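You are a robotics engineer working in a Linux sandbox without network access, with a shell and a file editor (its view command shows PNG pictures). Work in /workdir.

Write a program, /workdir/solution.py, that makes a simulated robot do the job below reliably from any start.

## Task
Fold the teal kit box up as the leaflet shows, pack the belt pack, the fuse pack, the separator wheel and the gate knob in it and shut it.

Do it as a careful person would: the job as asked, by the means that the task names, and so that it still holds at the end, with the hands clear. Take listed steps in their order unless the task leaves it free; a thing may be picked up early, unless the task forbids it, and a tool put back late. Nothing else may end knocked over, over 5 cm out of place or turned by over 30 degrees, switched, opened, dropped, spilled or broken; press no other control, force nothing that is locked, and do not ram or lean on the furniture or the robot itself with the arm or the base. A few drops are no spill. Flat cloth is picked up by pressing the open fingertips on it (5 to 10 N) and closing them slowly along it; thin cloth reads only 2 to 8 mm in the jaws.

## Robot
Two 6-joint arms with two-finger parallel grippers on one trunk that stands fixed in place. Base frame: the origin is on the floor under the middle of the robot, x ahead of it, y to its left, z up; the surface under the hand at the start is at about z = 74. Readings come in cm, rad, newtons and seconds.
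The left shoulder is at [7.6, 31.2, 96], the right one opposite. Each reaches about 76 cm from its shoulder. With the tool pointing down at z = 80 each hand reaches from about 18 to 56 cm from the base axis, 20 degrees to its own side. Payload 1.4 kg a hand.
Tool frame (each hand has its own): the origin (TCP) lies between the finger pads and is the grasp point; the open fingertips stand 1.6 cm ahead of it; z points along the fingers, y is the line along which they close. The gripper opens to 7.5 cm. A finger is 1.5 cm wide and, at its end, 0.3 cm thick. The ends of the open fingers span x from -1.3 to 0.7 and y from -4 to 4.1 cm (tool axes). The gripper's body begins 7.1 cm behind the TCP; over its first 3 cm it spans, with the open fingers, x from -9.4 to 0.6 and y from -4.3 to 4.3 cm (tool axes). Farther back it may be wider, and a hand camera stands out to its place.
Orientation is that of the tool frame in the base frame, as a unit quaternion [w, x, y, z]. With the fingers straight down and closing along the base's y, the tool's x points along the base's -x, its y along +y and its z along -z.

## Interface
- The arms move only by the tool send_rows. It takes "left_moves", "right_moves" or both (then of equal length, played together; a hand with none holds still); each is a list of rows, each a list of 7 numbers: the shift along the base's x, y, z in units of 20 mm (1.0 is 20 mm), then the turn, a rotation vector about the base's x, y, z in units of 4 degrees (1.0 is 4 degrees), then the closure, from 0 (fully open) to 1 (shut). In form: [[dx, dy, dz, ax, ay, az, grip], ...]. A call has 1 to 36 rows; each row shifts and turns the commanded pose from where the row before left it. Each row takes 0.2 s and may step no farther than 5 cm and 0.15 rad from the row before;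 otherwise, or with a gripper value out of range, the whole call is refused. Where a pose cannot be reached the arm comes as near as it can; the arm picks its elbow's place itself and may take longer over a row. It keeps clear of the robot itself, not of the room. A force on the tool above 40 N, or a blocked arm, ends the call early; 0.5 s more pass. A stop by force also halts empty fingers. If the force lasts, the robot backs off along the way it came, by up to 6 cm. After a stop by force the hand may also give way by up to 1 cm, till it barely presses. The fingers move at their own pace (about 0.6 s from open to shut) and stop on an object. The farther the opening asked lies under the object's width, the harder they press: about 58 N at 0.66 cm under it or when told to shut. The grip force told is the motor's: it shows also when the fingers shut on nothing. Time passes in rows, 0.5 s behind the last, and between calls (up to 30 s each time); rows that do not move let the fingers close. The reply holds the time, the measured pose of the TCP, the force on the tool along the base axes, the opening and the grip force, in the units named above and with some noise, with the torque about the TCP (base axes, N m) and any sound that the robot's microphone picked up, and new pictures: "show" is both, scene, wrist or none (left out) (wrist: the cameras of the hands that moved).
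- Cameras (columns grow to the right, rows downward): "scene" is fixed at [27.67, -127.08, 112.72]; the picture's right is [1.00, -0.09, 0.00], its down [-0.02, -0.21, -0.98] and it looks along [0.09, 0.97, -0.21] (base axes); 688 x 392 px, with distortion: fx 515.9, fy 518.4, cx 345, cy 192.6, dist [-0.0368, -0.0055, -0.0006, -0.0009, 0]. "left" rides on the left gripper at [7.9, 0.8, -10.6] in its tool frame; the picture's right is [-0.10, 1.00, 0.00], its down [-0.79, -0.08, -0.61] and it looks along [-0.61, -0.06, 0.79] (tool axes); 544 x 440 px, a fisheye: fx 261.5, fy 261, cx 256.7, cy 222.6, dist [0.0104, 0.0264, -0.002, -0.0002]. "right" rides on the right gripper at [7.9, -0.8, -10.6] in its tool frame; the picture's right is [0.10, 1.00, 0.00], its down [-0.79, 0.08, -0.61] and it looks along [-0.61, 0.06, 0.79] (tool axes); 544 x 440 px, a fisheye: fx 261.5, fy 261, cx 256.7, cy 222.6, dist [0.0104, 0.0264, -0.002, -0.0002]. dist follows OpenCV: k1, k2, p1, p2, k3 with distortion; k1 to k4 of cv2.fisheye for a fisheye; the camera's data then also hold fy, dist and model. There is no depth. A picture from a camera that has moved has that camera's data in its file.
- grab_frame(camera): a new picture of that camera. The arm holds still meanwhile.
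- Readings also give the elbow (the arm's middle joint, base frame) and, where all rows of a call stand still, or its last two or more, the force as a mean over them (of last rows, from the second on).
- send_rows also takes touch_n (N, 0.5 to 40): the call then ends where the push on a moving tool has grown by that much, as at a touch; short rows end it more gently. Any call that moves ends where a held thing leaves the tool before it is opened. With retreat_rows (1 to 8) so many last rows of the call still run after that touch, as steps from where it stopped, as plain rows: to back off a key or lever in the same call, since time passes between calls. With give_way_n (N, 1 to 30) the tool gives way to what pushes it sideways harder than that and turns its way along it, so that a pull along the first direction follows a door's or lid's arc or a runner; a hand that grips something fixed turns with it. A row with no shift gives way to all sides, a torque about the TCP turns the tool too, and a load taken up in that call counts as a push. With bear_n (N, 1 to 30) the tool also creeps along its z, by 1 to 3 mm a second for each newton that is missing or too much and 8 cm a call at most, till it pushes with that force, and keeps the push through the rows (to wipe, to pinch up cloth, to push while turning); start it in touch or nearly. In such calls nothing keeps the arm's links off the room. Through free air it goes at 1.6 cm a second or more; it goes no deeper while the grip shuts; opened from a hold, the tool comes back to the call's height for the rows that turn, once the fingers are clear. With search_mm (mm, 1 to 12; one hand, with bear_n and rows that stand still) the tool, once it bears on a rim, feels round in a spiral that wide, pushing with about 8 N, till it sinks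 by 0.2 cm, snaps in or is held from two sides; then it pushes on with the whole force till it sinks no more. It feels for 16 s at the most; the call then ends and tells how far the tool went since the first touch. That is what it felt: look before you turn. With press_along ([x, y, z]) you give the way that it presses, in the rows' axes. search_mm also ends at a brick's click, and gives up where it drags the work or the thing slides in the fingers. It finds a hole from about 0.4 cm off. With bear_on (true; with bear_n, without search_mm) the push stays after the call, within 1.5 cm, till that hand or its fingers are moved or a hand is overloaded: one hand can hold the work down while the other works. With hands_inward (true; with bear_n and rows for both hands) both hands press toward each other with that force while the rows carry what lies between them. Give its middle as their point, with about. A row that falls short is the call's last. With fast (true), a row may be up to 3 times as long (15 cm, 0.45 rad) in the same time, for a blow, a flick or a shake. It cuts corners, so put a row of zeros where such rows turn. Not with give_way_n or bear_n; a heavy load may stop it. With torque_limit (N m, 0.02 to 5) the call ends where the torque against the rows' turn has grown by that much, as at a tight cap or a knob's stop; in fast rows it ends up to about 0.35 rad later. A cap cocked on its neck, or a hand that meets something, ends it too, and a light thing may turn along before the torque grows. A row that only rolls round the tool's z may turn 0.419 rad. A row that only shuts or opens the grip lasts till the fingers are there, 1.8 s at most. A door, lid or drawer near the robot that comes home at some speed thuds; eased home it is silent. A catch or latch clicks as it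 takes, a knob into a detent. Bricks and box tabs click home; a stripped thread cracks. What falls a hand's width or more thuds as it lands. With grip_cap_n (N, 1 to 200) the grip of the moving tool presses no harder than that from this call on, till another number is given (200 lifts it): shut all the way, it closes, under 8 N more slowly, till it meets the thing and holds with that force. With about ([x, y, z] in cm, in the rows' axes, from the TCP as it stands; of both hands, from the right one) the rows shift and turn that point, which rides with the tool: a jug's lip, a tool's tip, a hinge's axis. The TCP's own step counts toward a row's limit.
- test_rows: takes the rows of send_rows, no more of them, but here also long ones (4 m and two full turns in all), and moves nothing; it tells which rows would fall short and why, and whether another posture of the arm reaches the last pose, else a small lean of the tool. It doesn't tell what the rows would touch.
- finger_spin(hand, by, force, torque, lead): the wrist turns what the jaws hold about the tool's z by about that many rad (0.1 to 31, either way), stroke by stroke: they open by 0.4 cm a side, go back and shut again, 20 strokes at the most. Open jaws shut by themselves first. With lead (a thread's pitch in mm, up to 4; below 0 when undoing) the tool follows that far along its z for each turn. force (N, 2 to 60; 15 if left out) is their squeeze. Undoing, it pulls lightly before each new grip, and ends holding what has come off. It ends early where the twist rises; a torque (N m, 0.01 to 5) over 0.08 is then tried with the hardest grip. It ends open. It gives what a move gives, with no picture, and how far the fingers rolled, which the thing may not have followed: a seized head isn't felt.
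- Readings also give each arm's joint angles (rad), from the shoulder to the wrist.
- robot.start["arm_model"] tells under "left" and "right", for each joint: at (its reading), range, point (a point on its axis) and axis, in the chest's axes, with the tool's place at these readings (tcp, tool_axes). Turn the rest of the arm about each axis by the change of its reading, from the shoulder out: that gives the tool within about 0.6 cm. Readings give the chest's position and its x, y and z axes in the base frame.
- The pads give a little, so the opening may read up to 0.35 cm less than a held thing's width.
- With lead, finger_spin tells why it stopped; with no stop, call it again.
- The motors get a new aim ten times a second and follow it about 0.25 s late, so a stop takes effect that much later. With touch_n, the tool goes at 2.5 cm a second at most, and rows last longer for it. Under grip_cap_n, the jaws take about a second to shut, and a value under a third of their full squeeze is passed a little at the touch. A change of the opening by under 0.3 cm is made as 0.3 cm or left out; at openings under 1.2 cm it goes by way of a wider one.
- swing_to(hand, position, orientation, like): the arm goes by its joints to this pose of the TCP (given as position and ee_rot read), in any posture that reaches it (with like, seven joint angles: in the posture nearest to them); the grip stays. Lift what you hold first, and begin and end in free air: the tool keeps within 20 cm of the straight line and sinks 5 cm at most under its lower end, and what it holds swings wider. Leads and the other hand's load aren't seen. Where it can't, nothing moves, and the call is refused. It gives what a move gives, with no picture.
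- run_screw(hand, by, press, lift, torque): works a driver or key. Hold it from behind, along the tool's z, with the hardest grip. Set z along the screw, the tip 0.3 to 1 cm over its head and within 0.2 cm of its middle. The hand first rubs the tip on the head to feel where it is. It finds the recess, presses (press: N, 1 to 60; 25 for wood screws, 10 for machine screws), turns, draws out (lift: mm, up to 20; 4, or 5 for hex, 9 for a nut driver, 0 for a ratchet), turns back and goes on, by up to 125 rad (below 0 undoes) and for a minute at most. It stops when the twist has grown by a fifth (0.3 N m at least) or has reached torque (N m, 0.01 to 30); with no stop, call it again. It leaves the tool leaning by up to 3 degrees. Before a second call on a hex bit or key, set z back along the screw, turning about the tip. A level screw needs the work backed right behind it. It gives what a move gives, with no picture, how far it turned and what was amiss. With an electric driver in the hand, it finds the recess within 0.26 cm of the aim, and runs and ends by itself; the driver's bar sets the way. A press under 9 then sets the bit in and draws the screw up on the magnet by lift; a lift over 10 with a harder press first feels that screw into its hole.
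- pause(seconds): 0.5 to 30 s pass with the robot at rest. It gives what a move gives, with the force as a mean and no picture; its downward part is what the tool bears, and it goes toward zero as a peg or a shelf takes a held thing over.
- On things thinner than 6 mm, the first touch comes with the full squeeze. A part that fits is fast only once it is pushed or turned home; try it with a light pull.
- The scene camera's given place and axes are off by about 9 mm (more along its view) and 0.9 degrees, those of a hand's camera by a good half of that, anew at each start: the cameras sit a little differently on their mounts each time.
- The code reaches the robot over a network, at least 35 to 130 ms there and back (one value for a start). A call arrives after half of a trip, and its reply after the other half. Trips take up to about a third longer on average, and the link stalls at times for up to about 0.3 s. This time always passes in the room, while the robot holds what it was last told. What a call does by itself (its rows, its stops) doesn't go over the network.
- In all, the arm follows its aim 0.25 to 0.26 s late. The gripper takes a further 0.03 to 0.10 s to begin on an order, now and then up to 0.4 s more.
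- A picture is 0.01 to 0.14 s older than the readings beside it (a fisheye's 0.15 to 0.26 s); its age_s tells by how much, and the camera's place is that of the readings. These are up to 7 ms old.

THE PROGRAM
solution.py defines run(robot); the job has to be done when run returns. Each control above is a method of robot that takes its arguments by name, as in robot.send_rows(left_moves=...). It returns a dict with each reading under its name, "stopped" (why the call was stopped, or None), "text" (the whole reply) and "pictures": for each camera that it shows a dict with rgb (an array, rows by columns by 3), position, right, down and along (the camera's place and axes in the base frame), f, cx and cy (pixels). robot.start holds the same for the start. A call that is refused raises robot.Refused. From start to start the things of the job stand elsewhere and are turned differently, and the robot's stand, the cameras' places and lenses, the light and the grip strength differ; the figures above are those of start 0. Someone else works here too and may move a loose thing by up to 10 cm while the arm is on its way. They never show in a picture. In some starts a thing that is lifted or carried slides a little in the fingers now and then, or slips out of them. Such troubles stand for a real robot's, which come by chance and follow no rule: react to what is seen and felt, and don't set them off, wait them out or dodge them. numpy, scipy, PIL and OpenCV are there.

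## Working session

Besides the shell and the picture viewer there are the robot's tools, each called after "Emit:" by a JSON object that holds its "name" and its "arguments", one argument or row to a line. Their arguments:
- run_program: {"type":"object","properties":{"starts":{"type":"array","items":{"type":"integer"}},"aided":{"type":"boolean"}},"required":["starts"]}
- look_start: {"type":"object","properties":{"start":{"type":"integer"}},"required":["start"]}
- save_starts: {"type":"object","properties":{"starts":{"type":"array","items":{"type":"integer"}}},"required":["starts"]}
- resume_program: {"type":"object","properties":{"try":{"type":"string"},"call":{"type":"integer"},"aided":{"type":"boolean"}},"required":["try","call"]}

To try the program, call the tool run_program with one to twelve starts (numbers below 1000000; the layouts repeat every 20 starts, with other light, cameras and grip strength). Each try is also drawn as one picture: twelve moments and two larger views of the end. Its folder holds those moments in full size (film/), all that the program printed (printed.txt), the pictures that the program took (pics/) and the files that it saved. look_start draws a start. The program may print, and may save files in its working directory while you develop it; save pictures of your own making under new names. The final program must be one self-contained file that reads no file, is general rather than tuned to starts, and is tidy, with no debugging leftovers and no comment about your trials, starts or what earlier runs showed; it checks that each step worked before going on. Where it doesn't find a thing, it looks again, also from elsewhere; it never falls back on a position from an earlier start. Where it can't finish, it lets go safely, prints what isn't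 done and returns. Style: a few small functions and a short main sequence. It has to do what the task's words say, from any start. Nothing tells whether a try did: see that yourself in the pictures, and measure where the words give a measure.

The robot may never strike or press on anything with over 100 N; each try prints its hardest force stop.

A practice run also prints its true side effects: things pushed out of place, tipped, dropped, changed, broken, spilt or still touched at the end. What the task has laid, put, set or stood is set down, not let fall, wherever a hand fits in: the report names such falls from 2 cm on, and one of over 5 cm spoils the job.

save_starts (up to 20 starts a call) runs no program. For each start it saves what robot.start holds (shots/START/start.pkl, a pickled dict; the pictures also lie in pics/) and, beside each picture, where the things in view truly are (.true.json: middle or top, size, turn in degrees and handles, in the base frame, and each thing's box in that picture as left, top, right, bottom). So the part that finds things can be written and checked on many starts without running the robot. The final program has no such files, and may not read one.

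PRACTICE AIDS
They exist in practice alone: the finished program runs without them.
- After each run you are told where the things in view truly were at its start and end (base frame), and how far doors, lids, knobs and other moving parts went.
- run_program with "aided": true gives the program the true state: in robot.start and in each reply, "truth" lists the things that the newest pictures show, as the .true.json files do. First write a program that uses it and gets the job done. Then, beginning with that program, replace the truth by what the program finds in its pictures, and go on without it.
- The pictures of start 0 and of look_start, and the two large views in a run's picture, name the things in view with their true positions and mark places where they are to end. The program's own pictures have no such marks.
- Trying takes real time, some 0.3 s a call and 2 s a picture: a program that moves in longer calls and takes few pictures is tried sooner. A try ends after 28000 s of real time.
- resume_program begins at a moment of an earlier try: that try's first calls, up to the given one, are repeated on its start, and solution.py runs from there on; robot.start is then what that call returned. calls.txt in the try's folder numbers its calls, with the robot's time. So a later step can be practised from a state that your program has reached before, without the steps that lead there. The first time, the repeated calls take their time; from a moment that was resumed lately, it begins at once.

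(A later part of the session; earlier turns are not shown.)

```bash
cd /workdir/dev; cat p1_geometry.py p2_belief.py
```

```text
import contextlib
import itertools
import re

import cv2
import numpy as np
from scipy import ndimage
from scipy.spatial.transform import Rotation

HANDS = ("left", "right")
OTHER = {"left": "right", "right": "left"}
OUTWARD = {"left": 1, "right": -1}  # each hand's own side, along y
TABLE = 74.0  # height of the bench; lengths are in cm and angles in degrees throughout
CARD = 0.15  # half the card's thickness


class Failed(Exception):
    """A step that could not be done."""


class Amiss(Failed):
    """A try that has to be broken off, and may be made again."""


# ---------------------------------------------------------------- poses (4 x 4 matrices)

X, Y, Z = np.eye(3)


def turn(axis, deg, at=(0, 0, 0)):
    """Rotation about the unit vector `axis` through the point `at`."""
    k = np.array([[0, -axis[2], axis[1]], [axis[2], 0, -axis[0]], [-axis[1], axis[0], 0]])
    a = np.radians(deg)
    t = np.eye(4)
    t[:3, :3] += np.sin(a) * k + (1 - np.cos(a)) * k @ k
    t[:3, 3] = at - t[:3, :3] @ at
    return t


def shift(*v):
    t = np.eye(4)
    t[:3, 3] = np.hstack(v)
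    return t


def twist(v):
    """Pose from a shift and a rotation vector."""
    angle = np.linalg.norm(v[3:])
    return shift(v[:3]) @ turn(v[3:] / max(angle, 1e-12), angle)


def frame(position, axes):
    t = shift(position)
    t[:3, :3] = Rotation.from_matrix(np.array(axes, float).T).as_matrix()
    return t


def apply(t, points):
    return np.asarray(points, float) @ t[:3, :3].T + t[:3, 3]


def between(a, b):
    """Shift and rotation vector that lead from pose a to pose b."""
    return np.r_[b[:3, 3] - a[:3, 3], Rotation.from_matrix(b[:3, :3] @ a[:3, :3].T).as_rotvec(degrees=True)]


def moved(a, step):
    b = twist(np.r_[0, 0, 0, step[3:]]) @ a
    b[:3, 3] = a[:3, 3] + step[:3]
    return b


inv = np.linalg.inv


def unit(v):
    return v / np.maximum(np.linalg.norm(v, axis=-1, keepdims=True), 1e-9)


def polar(radius, angle):
    return radius * np.array([np.cos(np.radians(angle)), np.sin(np.radians(angle))])


# ---------------------------------------------------------------- the arms

JOINTS = [0, 1, 3, 4, 5, 6]
# What the readings may be off by: joint zeros, sag per N m, the arm's foot, the camera's mount.
ARM_ERRORS = np.r_[1, 2, 2, 3, 2, 2, 0.1, 0.15, 0.6, 1, 0.8, 0.5, 0.4, 0.4, 0.8, 0.1, 0.55, 0.55, 0.55, 0.6, 0.6, 0.6]
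JOINT_SPRINGS = np.array([5, 5, 5, 0.175, 0.175, 0.175])  # N m for each degree that a joint is off its aim
LINK_MASSES = np.array([1.47, 0.98, 0.47, 0.4, 0.6])


class Arm:
    def __init__(self, start, hand):
        model, chest = start["arm_model"][hand], np.array(start["chest position"])
        self.zero = np.degrees(model["at"])[JOINTS]
        self.limits = np.degrees(model["range"])[JOINTS] + (2, -2)
        self.points = np.array(model["point"])[JOINTS] + chest
        self.axes = unit(np.array(model["axis"])[JOINTS])
        self.tool = frame(model["tcp"] + chest, model["tool_axes"])

    def chain(self, q):
        """Tool pose, joint places and joint axes as the robot reads them at the joint angles q."""
        t, points, axes = np.eye(4), [], []
        for axis, point, change in zip(self.axes, self.points, q - self.zero):
            points.append(apply(t, point))
            axes.append(t[:3, :3] @ axis)
            t = t @ turn(axis, change, point)
        return t @ self.tool, np.array(points), np.array(axes)

    def error(self, q, errors):
        """The transform from the tool's read pose to its true one."""
        tool, points, axes = self.chain(q)
        weights = np.vstack([(points[1:5] + points[2:]) / 2, apply(tool, (-3.5, 0, -9))])
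        torque = [0.098 * LINK_MASSES[j:] @ np.cross(weights[j:] - points[j + 1], -Z) @ axes[j + 1] for j in range(4)]
        true = self.chain(q + errors[:6] + np.r_[0, errors[6:10] * torque, 0])[0]
        foot = shift(self.points[0])
        return foot @ twist(errors[10:16]) @ inv(foot) @ true @ inv(tool)

    def lead(self, q, force):
        """The transform by which the aim has to lead the tool for it to push with this force."""
        tool, points, axes = self.chain(q)
        torque = np.cross(axes, apply(tool, (0, 0, 1.5)) - points) @ force / 100
        return self.chain(q + torque / JOINT_SPRINGS)[0] @ inv(tool)

    def solve(self, pose, q):
        """Joint angles near q for a read pose, and how far they miss it."""
        for _ in range(30):
            tool, points, axes = self.chain(q)
            miss = between(tool, pose) * [1, 1, 1, 0.3, 0.3, 0.3]
            if np.linalg.norm(miss) < 0.02:
                break
            jacobian = np.vstack([np.radians(np.cross(axes, tool[:3, 3] - points).T), 0.3 * axes.T])
            step = np.linalg.solve(jacobian.T @ jacobian + 2e-4 * np.eye(6), jacobian.T @ miss)
            q = np.clip(q + step * min(1, 30 / np.abs(step).max()), *self.limits.T)
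        return q, np.linalg.norm(miss)


# ---------------------------------------------------------------- the box
# Box frame: origin in the middle of the floor, x toward the far side wall, y toward the lid.

def both_halves(half):
    return half + [(-x, y) for x, y in half[::-1]]


def box_panels():
    """Each panel's parent, a point on its crease, the crease's axis and its outline in the flat blank."""
    panels = {
        "floor": (None, None, None, both_halves([(9.65, -8.17), (9.65, 8.17)])),
        "front": ("floor", (0, -8.17, 0), -X, both_halves([(9.65, -13.66), (9.65, -8.17)])),
        "rim": ("front", (0, -13.66, 0), -X, both_halves([(9.4, -14.34), (9.4, -13.66)])),
        "inner": ("rim", (0, -14.34, 0), -X, both_halves([(9.1, -19.6), (9.4, -14.34)])),
        "back": ("floor", (0, 8.17, 0), X, both_halves([(9.6, 8.17), (9.6, 13.66)])),
        "lid": ("back", (0, 13.66, 0), X, both_halves([(9.24, 13.66), (9.24, 28.96)])),
        "flap": ("lid", (0, 28.96, 0), X, both_halves([(8.7, 28.96), (7.5, 33.55)])),
    }
    side = [(9.65, -7.8), (15.15, -7.8), (15.15, 7.8), (9.65, 7.8)]
    ear = [(9.95, 7.8), (14.96, 7.8), (14.96, 11.78), (14, 13.75), (9.95, 13.75)]
    wing = [(9.24, 14.2), (10.6, 14.8), (11.9, 16), (12.96, 17.6), (13.86, 19.5), (13.86, 26.4), (9.24, 28.25)]
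    for name, s in (("near", -1), ("far", 1)):
        panels[name + " side"] = ("floor", (9.65 * s, 0, 0), -s * Y, [(s * x, y) for x, y in side][::s])
        panels[name + " wing"] = ("lid", (9.24 * s, 0, 0), -s * Y, [(s * x, y) for x, y in wing][::s])
        for end, e in (("front", -1), ("back", 1)):
            outline = [(s * x, e * y) for x, y in ear][::s * e]
            panels[f"{name} {end} ear"] = (name + " side", (0, 7.8 * e, 0), e * X, outline)
    return panels


PANELS = box_panels()
CREASES = list(PANELS)[1:]


def panel_poses(angles):
    """For each panel, the transform from the flat blank to the box frame."""
    poses = {"floor": np.eye(4)}
    for name in CREASES:
        parent, at, axis, _ = PANELS[name]
        poses[name] = poses[parent] @ turn(axis, angles.get(name, 0), at)
    return poses


def hanging_on(creases):
    """The panels that these creases move."""
    children = [name for name in CREASES if PANELS[name][0] in creases]
    return [*creases, *hanging_on(children)] if children else list(creases)


def edge_samples():
    """Points along all panel edges, with outward normals, panel numbers and whether the edge is a cut one."""
    rows = []
    for number, (_, _, _, outline) in enumerate(PANELS.values()):
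        for a, b in zip(np.array(outline), np.roll(outline, -1, 0)):
            length, along = np.linalg.norm(b - a), unit(b - a)
            for t in np.arange(0.35, length - 0.25, 0.5):
                p, normal = a + t * along, np.array([along[1], -along[0]])
                joined = any(cv2.pointPolygonTest(np.float32(o[3]), tuple(p + 0.03 * normal), False) > 0
                             for o in PANELS.values())
                rows.append([*p, 0, *normal, 0, number, not joined])
    rows = np.array(rows)
    return rows[:, :3], rows[:, 3:6], rows[:, 6].astype(int), rows[:, 7] > 0


EDGE_POINTS, EDGE_NORMALS, EDGE_PANEL, EDGE_CUT = edge_samples()


def edge_points(angles, inset=0):
    """The points along the panels' edges, in the box frame."""
    poses = np.array(list(panel_poses(angles).values()))[EDGE_PANEL]
    return np.einsum("nij,nj->ni", poses[:, :3, :3], EDGE_POINTS - inset * EDGE_NORMALS) + poses[:, :3, 3]


def first_hit(poses, eye, points):
    """Where the rays from eye through points first meet the card, in units of the way to the points."""
    nearest = np.full(len(points), np.inf)
    for name, pose in poses.items():
        back = inv(pose)
        e, p = apply(back, eye), apply(back, points)
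        t = e[2] / (e[2] - p[:, 2] + 1e-12)
        hit = (e + t[:, None] * (p - e))[:, :2]
        corners = np.array(PANELS[name][3])
        normals = (np.roll(corners, -1, 0) - corners)[:, ::-1] * [1, -1]
        inside = (hit @ normals.T < (corners * normals).sum(1)).all(1) & (t > 0)
        nearest[inside] = np.minimum(nearest, t)[inside]
    return nearest


# ---------------------------------------------------------------- pictures

def project(picture, points):
    """Pixels of points given in the camera's frame."""
    k = picture["dist"]
    r = np.hypot(points[..., 0], points[..., 1]) + 1e-9
    a = np.arctan2(r, points[..., 2])
    if picture["model"] == "fisheye":
        radius = a * np.polyval([k[3], k[2], k[1], k[0], 1], np.minimum(a, 1.6) ** 2)
    else:
        a = np.tan(np.minimum(a, 1.0))
        radius = a * np.polyval([k[4], k[1], k[0], 1], a ** 2)
    return points[..., :2] * (radius / r)[..., None] * [picture["f"], picture["fy"]] + [picture["cx"], picture["cy"]]


def sample(image, pixels):
    return ndimage.map_coordinates(image, [pixels[..., 1], pixels[..., 0]], order=1)


def fingertip_pixels(images):
    """The two open fingertips, from several pictures of one hand camera: only the fingers stay dark in all."""
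    value = cv2.GaussianBlur(np.max([image.max(-1) for image in images], 0).astype(np.float32), (0, 0), 0.6)
    level = (np.percentile(value[240:330, 100:420], 15) + np.percentile(value[120:200, 120:400], 10)) / 2
    dark = cv2.resize(value, None, fx=4, fy=4, interpolation=cv2.INTER_CUBIC) < level
    labels = cv2.connectedComponents(dark[:1200].astype(np.uint8))[1]
    tips = []
    for left in (440, 1160):
        strip = labels[:, left:left + 480]
        rows, columns = np.nonzero(strip == np.bincount(strip[1040:1160].ravel(), minlength=2)[1:].argmax() + 1)
        top = rows < rows.min() + 12
        tips.append([columns[top].mean() + left, rows[top].mean()])
    return (np.array(tips) - 1.5) / 4


# ---------------------------------------------------------------- what is known of arms and box

ARM_PART = {hand: slice(22 * i, 22 * i + 22) for i, hand in enumerate(HANDS)}
BOX_PART, CREASE_PART, PLAY_PART = slice(44, 47), slice(47, 47 + len(CREASES)), slice(-6, None)
PLAY = np.r_[0.08, 0.08, 0.08, 0.2, 0.2, 0.2]  # what a single picture's pose is off by, beyond the arm's errors
WIDE_SEARCH, CLOSE_SEARCH = (40, 28, 20, 14, 9, 6, 4, 3), (20, 13, 8, 5, 3)  # pixels, in turn
SEEN_TIPS = np.array([[0.55, -3.85, 1.35], [0.55, 3.85, 1.35]])  # in the tool frame


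class View:
    """A hand camera's picture with the arm's readings."""

    def __init__(self, hand, picture, readings):
        self.hand, self.picture = hand, picture
        self.q = read_joints(readings, hand)
        self.tool = read_pose(readings, hand)
        self.camera = frame(picture["position"], [picture[axis] for axis in ("right", "down", "along")])
        self.rgb = cv2.GaussianBlur(picture["rgb"].astype(np.float32), (0, 0), 0.6)
        self.chroma, self.value = self.rgb[..., 1] - self.rgb[..., 0], self.rgb.max(-1)
        self.white = np.percentile(self.value[::4, ::4], 90)


def read_joints(readings, hand):
    return np.degrees(readings[hand + "_joint angles"])[JOINTS]


def read_pose(readings, hand):
    return frame(readings[hand + "_position"], Rotation.from_quat(np.roll(readings[hand + "_ee_rot"], -1)).as_matrix().T)


def box_at(x, y, yaw):
    return shift(x, y, TABLE + CARD) @ turn(Z, yaw)


class Belief:
    """A Kalman filter over both arms' errors, the box's place and its crease angles, fed with edges in pictures."""

    def __init__(self, start):
        self.arms = {hand: Arm(start, hand) for hand in HANDS}
        spread = np.r_[ARM_ERRORS, ARM_ERRORS, 3, 3, 5, np.full(len(CREASES), 0.1), PLAY]
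        self.x, self.cov = np.zeros(len(spread)), np.diag(spread ** 2)
        self.x[BOX_PART] = 40, -5, 0
        self.loose = np.zeros(len(CREASES), bool)  # the creases that are neither flat nor locked

    @property
    def place(self):
        return self.x[BOX_PART].copy()

    def box(self, x=None):
        return box_at(*(self.x if x is None else x)[BOX_PART])

    def angles(self, x=None):
        return dict(zip(CREASES, (self.x if x is None else x)[CREASE_PART]))

    def error(self, hand, q, x=None):
        return self.arms[hand].error(q, (self.x if x is None else x)[ARM_PART[hand]])

    def camera(self, view, x=None):
        x = self.x if x is None else x
        return self.error(view.hand, view.q, x) @ view.camera @ twist(x[ARM_PART[view.hand]][16:]) @ twist(x[PLAY_PART])

    def loosen(self, cm, deg):
        """The box may have moved by about so much, and its loose panels by a little."""
        self.cov[BOX_PART, BOX_PART] += np.diag([cm, cm, deg]) ** 2
        self.cov[CREASE_PART, CREASE_PART] += np.diag(self.loose * min(2 * deg, 3)) ** 2

    def expect(self, crease, angle, spread):
        self.reset(CREASE_PART.start + CREASES.index(crease), angle, spread)
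        self.loose[CREASES.index(crease)] = spread > 1

    def reset(self, i, mean, spread):
        self.x[i], self.cov[i], self.cov[:, i] = mean, 0, 0
        self.cov[i, i] = spread ** 2

    def jacobian(self, function, x, indices):
        value = function(x)
        jacobian = np.zeros(value.shape + x.shape)
        for i in indices:
            nudged = x.copy()
            nudged[i] += 1e-3
            jacobian[..., i] = (function(nudged) - value) * 1e3
        return value, jacobian

    def solve(self, x, jacobian, residual, weight):
        """One Gauss-Newton step from x: the new mean and covariance."""
        prior = inv(self.cov)
        cov = inv(prior + jacobian.T @ (jacobian * weight[:, None]))
        return x + cov @ (jacobian.T @ (weight * residual) + prior @ (self.x - x)), cov

    def see_fingertips(self, views):
        """Fixes where the camera sits on its hand."""
        view, part = views[0], ARM_PART[views[0].hand]
        tips = fingertip_pixels([v.picture["rgb"] for v in views]).ravel()
        mount = np.mean([inv(v.tool) @ v.camera for v in views], 0)
        x = self.x
        for _ in range(3):
            pixels, jacobian = self.jacobian(
                lambda s: project(view.picture, apply(inv(mount @ twist(s[part][16:])), SEEN_TIPS)).ravel(),
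                x, range(part.start + 16, part.stop))
            x, cov = self.solve(x, jacobian, tips - pixels, np.full(4, 0.4 ** -2))
        self.x, self.cov = x, cov

    def outline(self, view, x):
        """Where the camera should see teal end: places in the blank, panel numbers, pixels and outward directions."""
        poses = panel_poses(self.angles(x))
        stack = np.array(list(poses.values()))[EDGE_PANEL]
        to_camera = inv(self.camera(view, x)) @ self.box(x)
        eye = inv(to_camera)[:3, 3]
        points = edge_points(self.angles(x))
        normals, faces = np.einsum("nij,nj->ni", stack[:, :3, :3], EDGE_NORMALS), stack[:, :3, 2]
        sight = unit(eye - points)
        outward = np.cross(np.cross(faces, normals), sight)
        outward = unit(outward * np.sign((outward * normals).sum(1))[:, None])
        face = CARD * np.sign((np.where(EDGE_CUT[:, None], sight, outward) * faces).sum(1))[:, None]
        inner, close, outer = (np.isfinite(first_hit(poses, eye, points + d * outward)) for d in (-0.4, 0.15, 0.4))
        shown = EDGE_CUT & (first_hit(poses, eye, points + 0.05 * normals) > 0.998)
        band = 2 * CARD * (sight * normals).sum(1) / np.linalg.norm(eye - points, axis=1) * view.picture["f"]
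        bare = shown & (band > 1.4) & (points[:, 2] > 1)  # the brown cut face shows, wide enough to be told from teal
        own = np.flatnonzero(~close & ~outer & (shown & inner | ~EDGE_CUT) | bare & inner)
        seen = np.r_[own, np.flatnonzero(bare & close & outer)]
        sign = np.where(np.arange(len(seen)) < len(own), 1, -1)[:, None]
        points = points[seen] + sign * (face * faces)[seen]
        pixels = project(view.picture, apply(to_camera, points))
        normals = unit(project(view.picture, apply(to_camera, points + 0.05 * sign * outward[seen])) - pixels)
        return np.c_[EDGE_POINTS[seen] + sign * face[seen] * Z, np.ones(len(seen))], EDGE_PANEL[seen], pixels, normals

    def fit(self, view, widths, ignored=()):
        """Fits the box's outline to a picture, searching so many pixels far in turn. Changes nothing."""
        for i, spread in enumerate(PLAY):
            self.reset(i - 6, 0, spread)
        x, everything = self.x.copy(), np.arange(len(self.x))
        for width in widths:
            flat, panel, pixels, normals = self.outline(view, x)
            offset, found, due = find_edges(view, pixels, normals, width)
            counted = ~np.isin(panel, [list(PANELS).index(name) for name in ignored])
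            found, due = found & counted, due & counted
            flat, panel, normals = flat[found], panel[found], normals[found]
            targets = (pixels[found] * normals).sum(1) + offset[found]

            def places(s):
                return inv(self.camera(view, s)) @ self.box(s) @ np.array(list(panel_poses(self.angles(s)).values()))

            poses, changes = self.jacobian(places, x, np.r_[everything[ARM_PART[view.hand]], everything[44:]])

            def across(p):
                return (project(view.picture, np.einsum("nij,nj->ni", p[panel, :3], flat)) * normals).sum(1)

            now = across(poses)
            jacobian = np.array([(across(poses + 1e-3 * changes[..., i]) - now) * 1e3 for i in everything]).T
            start, scale = x, max(0.7, width / 5)
            for _ in range(4):
                residual = targets - now - jacobian @ (x - start)
                x, cov = self.solve(x, jacobian, residual, 0.5 / (scale ** 2 + residual ** 2))
        return x, cov, int((np.abs(residual) < 1.2).sum()), int(due.sum())

    def see(self, view, widths=CLOSE_SEARCH, ignored=()):
        """Takes in a picture if it shows the box about as expected. Tells whether it does; None if it cannot tell."""
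        x, cov, matched, due = self.fit(view, widths, ignored)
        SEEN.append(f"{matched}/{due}")  # dbg
        if matched > max(25, 0.6 * due):
            self.x, self.cov = x, cov
            return True
        return False if due > 60 else None

    def find(self, view, cm=12, deg=36, ignored=()):
        """As see, for a box that may be this far from where it was."""
        teal, lit = view.chroma / (view.value + 15), view.value > 0.36 * view.white
        evidence = cv2.GaussianBlur(np.float32(teal > 0.15) - np.float32((teal < 0.05) & lit), (0, 0), 2)
        points = edge_points(self.angles(), 0.6)[::5]
        shifts = np.array(list(itertools.product(np.arange(-cm, cm + 1, 1.5), repeat=2)))
        to_camera, before, guesses = inv(self.camera(view)), (self.x.copy(), self.cov.copy()), []
        for turned in range(-deg, deg + 1, 4):
            place = self.place + (0, 0, turned)
            tried = apply(box_at(*place), points) + np.c_[shifts, np.zeros(len(shifts))][:, None]
            score = sample(evidence, project(view.picture, apply(to_camera, tried))).sum(1)
            guesses.append((score.max(), *(place + (*shifts[score.argmax()], 0))))
        for i, mean, spread in zip(range(BOX_PART.start, BOX_PART.stop), max(guesses)[1:], (6, 6, 10)):
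            self.reset(i, mean, spread)
        if max(guesses)[0] > 0.25 * len(points) and self.see(view, WIDE_SEARCH, ignored):
            return True
        self.x, self.cov = before
        return False

    def agreement(self, view, x):
        """How many points of the outline a picture bears out, less half of those it should and does not."""
        offset, found, due = find_edges(view, *self.outline(view, x)[2:], 5)
        near = found * np.exp(-(offset / 3) ** 2)
        return near.sum() - 0.5 * (due * (1 - near)).sum()

    def measure(self, view, creases, choices):
        """Finds the box in a picture, and which of the choices of angles some creases have. Tells whether it did."""
        unsure = hanging_on(creases)
        if not (self.see(view, WIDE_SEARCH, unsure) or self.find(view, ignored=unsure)):
            return False
        states = np.tile(self.x, (len(choices), 1))
        states[:, [CREASE_PART.start + CREASES.index(crease) for crease in creases]] = choices
        for crease, angle in zip(creases, choices[np.argmax([self.agreement(view, x) for x in states])]):
            self.expect(crease, angle, 6)
        return self.see(view)


def find_edges(view, pixels, normals, width):
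    """Along each normal: the offset at which teal ends, whether it was found and whether it was due."""
    steps = np.arange(-width - 3, width + 3.1, 0.5)
    line = pixels[:, None] + normals[:, None] * steps[:, None]
    along = normals[:, None, ::-1] * [1.5, -1.5]
    chroma, value = (sum(sample(image, line + k * along) for k in (-1, 0, 1)) / 3 for image in (view.chroma, view.value))
    teal, lit = chroma / (value + 15), value > 0.36 * view.white
    drop = (chroma[:, 4:-8] - chroma[:, 8:-4]) / view.white
    steps, rows = steps[6:-6], np.arange(len(line))
    score = drop * ((teal[:, :-12] > 0.18) & (np.minimum(teal[:, 8:-4], teal[:, 12:]) < 0.14) & lit[:, 9:-3])
    best = (score * np.exp(-(steps / width) ** 2)).argmax(1).clip(1, len(steps) - 2)
    a, b, c = (drop[rows, best + i] for i in (-1, 0, 1))
    offset = steps[best] + 0.5 * np.clip(0.5 * (a - c) / np.minimum(a - 2 * b + c, -1e-6), -1, 1)
    return offset, score[rows, best] > 0.05, (lit | (teal > 0.2)).mean(1) > 0.8
```

```bash
cd /workdir/dev; cat p3_rig.py p4_bench.py
```

```text
# ---------------------------------------------------------------- moving and looking

TIP = np.array([0.3, 0, 1.6])  # the end of the shut fingers, in the tool frame
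OPEN, SHUT = 0.0, 1.0


def closure(gap):
    return float(np.clip(1 - gap / 7.5, 0, 1))


def hand_at(tip, yaw=0, lean=(0, 0)):
    """Tool pose with the fingers' end at `tip`. At yaw 0 the camera is toward -x; the wrist leans toward `lean`."""
    tilt = twist(np.r_[0, 0, 0, -lean[1], lean[0], 0])
    return shift(tip) @ tilt @ turn(Z, yaw) @ turn(Y, 180) @ shift(-TIP)


def finger_at(tip, yaw, lean, side, gap=7.5):
    """As hand_at, for the end of one open finger: the one on this side (+1 or -1) along the tool's y."""
    return hand_at(tip, yaw, lean) @ shift(0, -side * (gap / 2 + 0.15), 0)


class Rig:
    """The robot, moved in true coordinates."""

    def __init__(self, robot):
        self.robot, self.now = robot, robot.start
        self.belief = Belief(robot.start)
        self.aim = {hand: read_pose(self.now, hand) for hand in HANDS}
        self.goal = dict(self.aim)
        self.push = {hand: np.zeros(3) for hand in HANDS}
        self.grip = {hand: closure(self.now[hand + "_grip_width"]) for hand in HANDS}
        self.adrift = set()  # the hands whose aim is only roughly known, since a move ended early
        self.clicks = 0

    @property
    def box(self):
        return self.belief.box()

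    def angle(self, crease):
        return self.belief.angles()[crease]

    def pose(self, hand):
        """Where the tool truly is."""
        return self.belief.error(hand, read_joints(self.now, hand)) @ read_pose(self.now, hand)

    def tip(self, hand, side=0):
        """Where the fingers' end is, or that of the finger on one side, in the box frame."""
        return apply(inv(self.box) @ self.pose(hand), TIP + side * (self.now[hand + "_grip_width"] / 2 + 0.15) * Y)

    def rows(self, hand, poses, pushes, grips):
        """Rows of (aim, true pose, force, closure): the aim is what the arm is told for that pose and force.

        At the end of its reach the wrist leans toward the shoulder by as much as it has to.
        """
        arm, q, rows = self.belief.arms[hand], read_joints(self.now, hand), []
        for pose, push, grip in zip(poses, pushes, grips):
            tip, last = apply(pose, TIP), q
            for lean in range(30):
                leaning, q = turn(unit(np.cross(tip - arm.points[0], Z)), lean, tip) @ pose, last
                for _ in range(2):
                    q, miss = arm.solve(inv(self.belief.error(hand, q)) @ leaning, q)
                if miss < 0.1 and q[2] > 35:
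                    break
            else:
                raise Amiss(f"a place is out of the {hand} arm's reach")
            rows.append((arm.lead(q, push) @ inv(self.belief.error(hand, q)) @ leaning, leaning, push, grip))
        return rows

    def move(self, paths, speed=10, grip=None, push=None, carrying=False, **options):
        """Takes hands through lists of true poses in step, at `speed` cm/s.

        `grip` and `push` give a hand's closure and force: one for all of its poses, or one for each.
        """
        ends = {hand: [pose @ shift(TIP) for pose in [self.goal[hand], *path]] for hand, path in paths.items()}
        steps = {hand: np.array([between(a, b) for a, b in zip(way, way[1:])]) for hand, way in ends.items()}
        pushes = {hand: np.vstack([self.push[hand], np.broadcast_to((push or {}).get(hand, 0), (len(path), 3))])
                  for hand, path in paths.items()}
        cm, deg = 0.2 * speed, min(0.6 * speed + 2, 7)
        counts = np.max([np.linalg.norm(steps[hand][:, :3], axis=1) / cm + np.linalg.norm(np.diff(pushes[hand], axis=0), axis=1) / 2.5
                         for hand in paths] + [np.linalg.norm(step[:, 3:], axis=1) / deg for step in steps.values()], 0)
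        legs = [(leg, (i + 1) / n) for leg, n in enumerate(np.ceil(counts + 1e-6).astype(int)) for i in range(n)]
        rows = {}
        for hand, path in paths.items():
            poses = [moved(ends[hand][leg], t * steps[hand][leg]) @ shift(-TIP) for leg, t in legs]
            forces = [(1 - t) * pushes[hand][leg] + t * pushes[hand][leg + 1] for leg, t in legs]
            grips = np.broadcast_to((grip or {}).get(hand, self.grip[hand]), len(path))
            rows[hand] = self.rows(hand, poses, forces, [grips[leg] for leg, _ in legs])
        first = 0
        while first < len(legs):
            held = {hand: (self.aim[hand], self.goal[hand], self.push[hand], self.grip[hand]) for hand in HANDS}
            stop = self.send({hand: rows[hand][first:first + 36] for hand in rows}, **options)
            first += stop or 36
            if stop and not self.now["stopped"]:
                raise Amiss("a pose could not be reached")
            if stop:
                harmless = "held thing left" in self.now["text"] and not carrying  # card that slid in the jaws
                held.update({hand: rows[hand][first - 1] for hand in rows})
                self.restore({hand: row for hand, row in held.items() if harmless or hand not in rows})
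                if not harmless:
                    raise Amiss("a move was stopped")

    def restore(self, rows):
        """Takes hands back to the rows they were at: a stop sets all aims to where the hands are."""
        for _ in range(10):
            if not self.send({hand: [(moved(self.aim[hand], t * between(self.aim[hand], aim)), *rest) for t in np.arange(1, 9) / 8]
                              for hand, (aim, *rest) in rows.items()}):
                return
        raise Amiss("a move was stopped")

    def send(self, rows, **options):
        """Plays rows. Tells in which row it was stopped or fell short, or 0."""
        if not rows:
            return 0
        moves = {hand + "_moves": [[*(between(a[0], b[0]) / [2, 2, 2, 4, 4, 4]).tolist(), float(b[3])]
                                   for a, b in zip([[self.aim[hand]]] + way, way)] for hand, way in rows.items()}
        self.now = self.robot.send_rows(**moves, **options)
        self.clicks += self.now["text"].count("click")
        row = re.search(r"row (\d+)", self.now["text"])
        stop = int(row[1]) if row else int(bool(self.now["stopped"]))
        for hand, way in rows.items():
            self.aim[hand], self.goal[hand], self.push[hand], self.grip[hand] = way[stop - 1]
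        self.adrift.update(HANDS if stop else ())
        for hand in HANDS if self.now["stopped"] else ():
            self.aim[hand], self.goal[hand], self.push[hand] = read_pose(self.now, hand), self.pose(hand), np.zeros(3)
        return stop

    def go(self, hand, *poses, grip=None, push=(0, 0, 0), **options):
        """Takes one hand through poses, with forces, in the box frame."""
        self.move({hand: [self.box @ pose for pose in poses]}, grip=None if grip is None else {hand: grip},
                  push={hand: np.array(push) @ self.box[:3, :3].T}, **options)

    def play(self, hand, way, speed):
        """As go, for a list of (pose, closure, force)."""
        poses, grips, pushes = zip(*way)
        self.go(hand, *poses, grip=grips, push=pushes, speed=speed)

    def wait(self, seconds):
        self.now = self.robot.pause(seconds=seconds)
        self.clicks += self.now["text"].count("click")

    def view(self, hand):
        self.wait(0.5)
        return View(hand, self.robot.grab_frame(camera=hand)["pictures"][hand], self.now)

    def look(self, hand):
        """Corrects the belief by a new picture."""
        self.belief.loosen(0.3, 0.7)
        if self.belief.see(self.view(hand), WIDE_SEARCH) is False:
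            raise Amiss("the box is not as expected")

    def press(self, hand, pose, force):
        """Presses down at a pose that just touches, with at least so many newtons."""
        push, height = 0.4 * force, apply(pose, TIP)[2]
        for _ in range(4):
            self.go(hand, shift(0, 0, -0.2) @ pose, push=-push * Z, speed=4)
            lacking = force - self.now[hand + "_force"][2]
            if self.tip(hand)[2] < height - 1.3:
                raise Amiss("there is nothing under the fingers")
            if lacking < 1:
                break
            push += min(0.7 * lacking + 1, 6)

    def headroom(self, hand):
        """The height at which a hand passes over the card. The right hand keeps to the box's front half."""
        _, v, z = edge_points(self.belief.angles()).T
        return max(8.5, z[(v < 0) | (hand == "left")].max() + 2.5)

    def park(self, *hands):
        """Takes hands up and out to their own sides, one after the other."""
        for hand in hands:
            s, pose = OUTWARD[hand], self.goal[hand]
            _, y, z = apply(pose, TIP)
            height = max(z, TABLE + (self.headroom(hand) if s * y < 24 else 8.5))
            up = shift(0, 0, height - z) @ pose
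            rests = [hand_at((36, 30 * s, z), -50 * s, (0, 12 * s)) for z in (max(height, TABLE + 11), TABLE + 11)]
            self.move({hand: [up, shift(0, 8 * s * (s * y < 12), 0) @ up, *rests]}, speed=14)
            if hand in self.adrift:
                self.adrift.remove(hand)
                self.now = self.robot.swing_to(
                    hand=hand, position=self.aim[hand][:3, 3].tolist(), like=list(self.now[hand + "_joint angles"]),
                    orientation=np.roll(Rotation.from_matrix(self.aim[hand][:3, :3]).as_quat(), 1).tolist())
                note(self, "resync", [hand])  # dbg

    def withdraw(self):
        """Breaks off: lets go of any card between the fingers and parks the hands, the one that holds it down last."""
        hands = sorted(HANDS, key=lambda hand: -self.push[hand][2])
        for hand in hands * 3:
            with contextlib.suppress(Amiss):
                width = self.now[hand + "_grip_width"]
                if self.grip[hand] == SHUT and 0.15 < width < 2.5:
                    self.move({hand: [self.goal[hand]] * 4}, grip={hand: closure(width + 1.5)}, grip_cap_n=200)
                if hand in hands:
                    self.park(hand)
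                    hands.remove(hand)

    @contextlib.contextmanager
    def trying(self):
        """Withdraws the hands from a try that goes amiss."""
        try:
            yield
        except Amiss as why:
            print(f"Again: {why}.")
            self.withdraw()


# ---------------------------------------------------------------- the bench and the things on it

# Each thing's length, width and height, and its place in the box.
THINGS = {"belt pack": ((7.5, 4.5, 1.8), (3.6, 2.3)), "fuse pack": ((5.5, 3.5, 1.7), (-4.3, 2.6)),
          "separator wheel": ((4.4, 4.4, 1.8), (3.4, -3.5)), "gate knob": ((4.0, 4.0, 2.0), (-3.4, -3.5))}
FINE = np.dstack(np.meshgrid(np.arange(10, 90, 0.25), np.arange(-70, 70, 0.25), indexing="ij"))
GRID = FINE[::4, ::4]  # the cells of the bench's map, 1 cm wide
# Where the left hand looks from, the right one alike: place, yaw and lean.
OVERVIEWS = [((33, 36, 96), 0, (8, 0)), ((47, 34, 94), 0, (-17, 0))]
BOX_VIEWS = [((36, 22, 94), -20, (0, 0)), ((40, 14, 90), -80, (0, 15)), ((42, 12, 88), 10, (-15, 20)),
             ((34, 14, 88), -45, (10, 20))]


def station(hand, place, yaw, lean):
    s = OUTWARD[hand]
    return hand_at((place[0], s * place[1] - 3, place[2]), s * yaw, (lean[0], s * lean[1]))


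def colour_maps(belief, view, height):
    """Where a view shows which colour, on a level plane. Colours are told by how they differ from the wood's."""
    points = np.dstack([FINE, np.full(FINE.shape[:2], TABLE + height)])
    pixels = np.float32(project(view.picture, apply(inv(belief.camera(view)), points)))
    rgb = cv2.remap(view.rgb, pixels, None, cv2.INTER_LINEAR) + 4
    tint = np.log(np.dstack([rgb[..., 0] / rgb[..., 1], rgb[..., 2] / rgb[..., 1], rgb.max(-1) / view.white]))
    woody = (np.abs(tint - (0.27, -0.45, 0)) < (0.17, 0.23, 0.7)).all(-1)
    wood = np.median(np.r_[tint[woody], [(0.26, -0.4, -0.1)]], 0)
    red, blue, light = np.moveaxis(tint - wood, -1, 0)
    warmth = (rgb[..., 0] - rgb[..., 2]) / view.white / np.exp(wood[2])
    return {"wood": (np.abs(red) < 0.11) & (np.abs(blue) < 0.14) & (light > -0.6),
            "teal": (red < -0.5) & (blue < 0.55),
            "belt pack": (red - blue > 0.3) & (blue < -0.1) & (red < 0.6),
            "fuse pack": (blue > 0.58) & (red < -0.3),
            "separator wheel": (red > 0.4) & (red + blue > 0.4),
            "gate knob": (warmth < 0.2) & (light < -0.15) & (np.abs(red + 0.13) < 0.27) & (np.abs(blue - 0.25) < 0.3)}


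def sightings(belief, view):
    """The things that a view shows whole, each as (doubt, name, x, y, direction of its length)."""
    maps, eye, found = colour_maps(belief, view, 0.9), belief.camera(view)[:3, 3], []
    for name, (size, _) in THINGS.items():
        mask = cv2.morphologyEx(np.uint8(maps[name]), cv2.MORPH_CLOSE, np.ones((3, 3)))
        for contour in cv2.findContours(mask, cv2.RETR_EXTERNAL, cv2.CHAIN_APPROX_SIMPLE)[0]:
            hull = cv2.convexHull(contour)
            middle, sides, angle = cv2.minAreaRect(np.float32(FINE[hull[:, 0, 1], hull[:, 0, 0]]))
            slant = np.linalg.norm(middle - eye[:2]) / (eye[2] - TABLE)
            excess = np.sort(sides)[::-1] + 0.25 - size[:2]
            if slant < 1.6 and -1 < excess.min() and excess.max() < 0.8 + 2 * slant:
                blob = cv2.fillConvexPoly(np.zeros_like(mask), hull, 1)
                ring = cv2.dilate(blob, np.ones((13, 13))) > cv2.dilate(blob, np.ones((7, 7)))
                alone = (maps["wood"] | maps["teal"])[ring].mean()
                if alone > 0.4 and mask[blob > 0].mean() > 0.5:
                    found.append((slant + 3 * (1 - alone), name, *middle, angle + 90 * (sides[0] < sides[1])))
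    return found


def cover(points):
    """The cells within the convex hull of points."""
    cells = np.int32(np.round(points[:, :2] - GRID[0, 0]))[:, ::-1]
    return cv2.fillConvexPoly(np.zeros(GRID.shape[:2], np.uint8), cv2.convexHull(cells.copy()), 1) > 0


def box_cover(belief):
    """The cells under the box."""
    points = apply(belief.box(), edge_points(belief.angles()))
    return np.any([cover(points[EDGE_PANEL == i]) for i in range(len(PANELS))], 0)


def radius(name):
    length, width, _ = THINGS[name][0]
    return length / 2 if length == width else np.hypot(length, width) / 2


class Bench:
    """Where the bench's top is free, where the things lie, and where the box can be worked on."""

    def __init__(self, belief, views):
        seen = sorted((found for view in views for found in sightings(belief, view)), reverse=True)
        self.places = {name: np.array(place) for _, name, *place in seen}
        top = np.any([colour_maps(belief, view, 0)["wood"][::4, ::4] for view in views], 0)
        top |= ndimage.binary_dilation(box_cover(belief))
        for name in self.places:
            top |= self.distance(name) < radius(name) + 1
        parts = ndimage.label(ndimage.binary_opening(ndimage.binary_closing(top), np.ones((3, 3))))[0]
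        top = ndimage.binary_fill_holes(parts == np.bincount(parts[parts > 0]).argmax())
        x, y = GRID[:, 0, 0], GRID[0, :, 1]
        edge = x[np.argmax(top[:, np.abs(y) < 45].mean(1) > 0.75)]
        leaflet = x[np.argmax((x > 45) & ~top[:, np.abs(y + 4) < 24].all(1))]
        self.top = top & (x >= edge)[:, None]
        self.far = np.clip(leaflet - 18, 34, 37)  # the box's x for work on its far half
        self.near = min(np.clip(edge + 18, 42, 49), max(leaflet - 14.5, 39.3))  # and on its near half
        print(f"edge {edge} leaflet {leaflet} far {self.far} near {self.near}", {k[:4]: v for k, v in self.places.items()})  # dbg

    def distance(self, name):
        return np.linalg.norm(GRID - self.places[name][:2], axis=-1)

    def route(self, belief, name, penalty):
        """A way on which a thing can slide, clear of all else, to a cell with a low penalty."""
        free = self.top & ~box_cover(belief)
        for other in set(self.places) - {name}:
            free &= self.distance(other) > radius(other)
        room = ndimage.distance_transform_edt(free) - radius(name)
        steps, toll = np.hypot(*np.mgrid[-1:2, -1:2]), 3 * np.maximum(2 - room, 0) ** 2
        total = ending = penalty + 10 * np.maximum(4 - room, 0)
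        for _ in range(80):
            total = np.minimum(total, ndimage.grey_erosion(total, structure=-steps) + toll)
        cells = [np.unravel_index(self.distance(name).argmin(), total.shape)]
        while total[cells[-1]] < ending[cells[-1]]:
            i, j = cells[-1]
            di, dj = divmod((total[i - 1:i + 2, j - 1:j + 2] + steps + 99 * (steps == 0)).argmin(), 3)
            cells.append((i + di - 1, j + dj - 1))
        return [GRID[cell] for cell in cells[:0:-4][::-1]]


def survey(rig):
    """Finds the blank, calibrates both arms on it and maps the bench."""
    belief, views = rig.belief, []
    for place in OVERVIEWS + BOX_VIEWS:
        rig.move({hand: [station(hand, *place)] for hand in HANDS}, grip=dict.fromkeys(HANDS, OPEN), speed=15)
        views += [rig.view(hand) for hand in HANDS]
    for hand in HANDS:
        belief.see_fingertips([view for view in views if view.hand == hand])
    first = next((view for view in views[5:] + views[:5] if belief.find(view, 21, 76)), None)
    if first is None:
        raise Failed("the flat box was not found")
    for view in views:
        if view is not first:
            belief.see(view, WIDE_SEARCH)
    rig.park("left", "right")
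    return Bench(belief, views)
```

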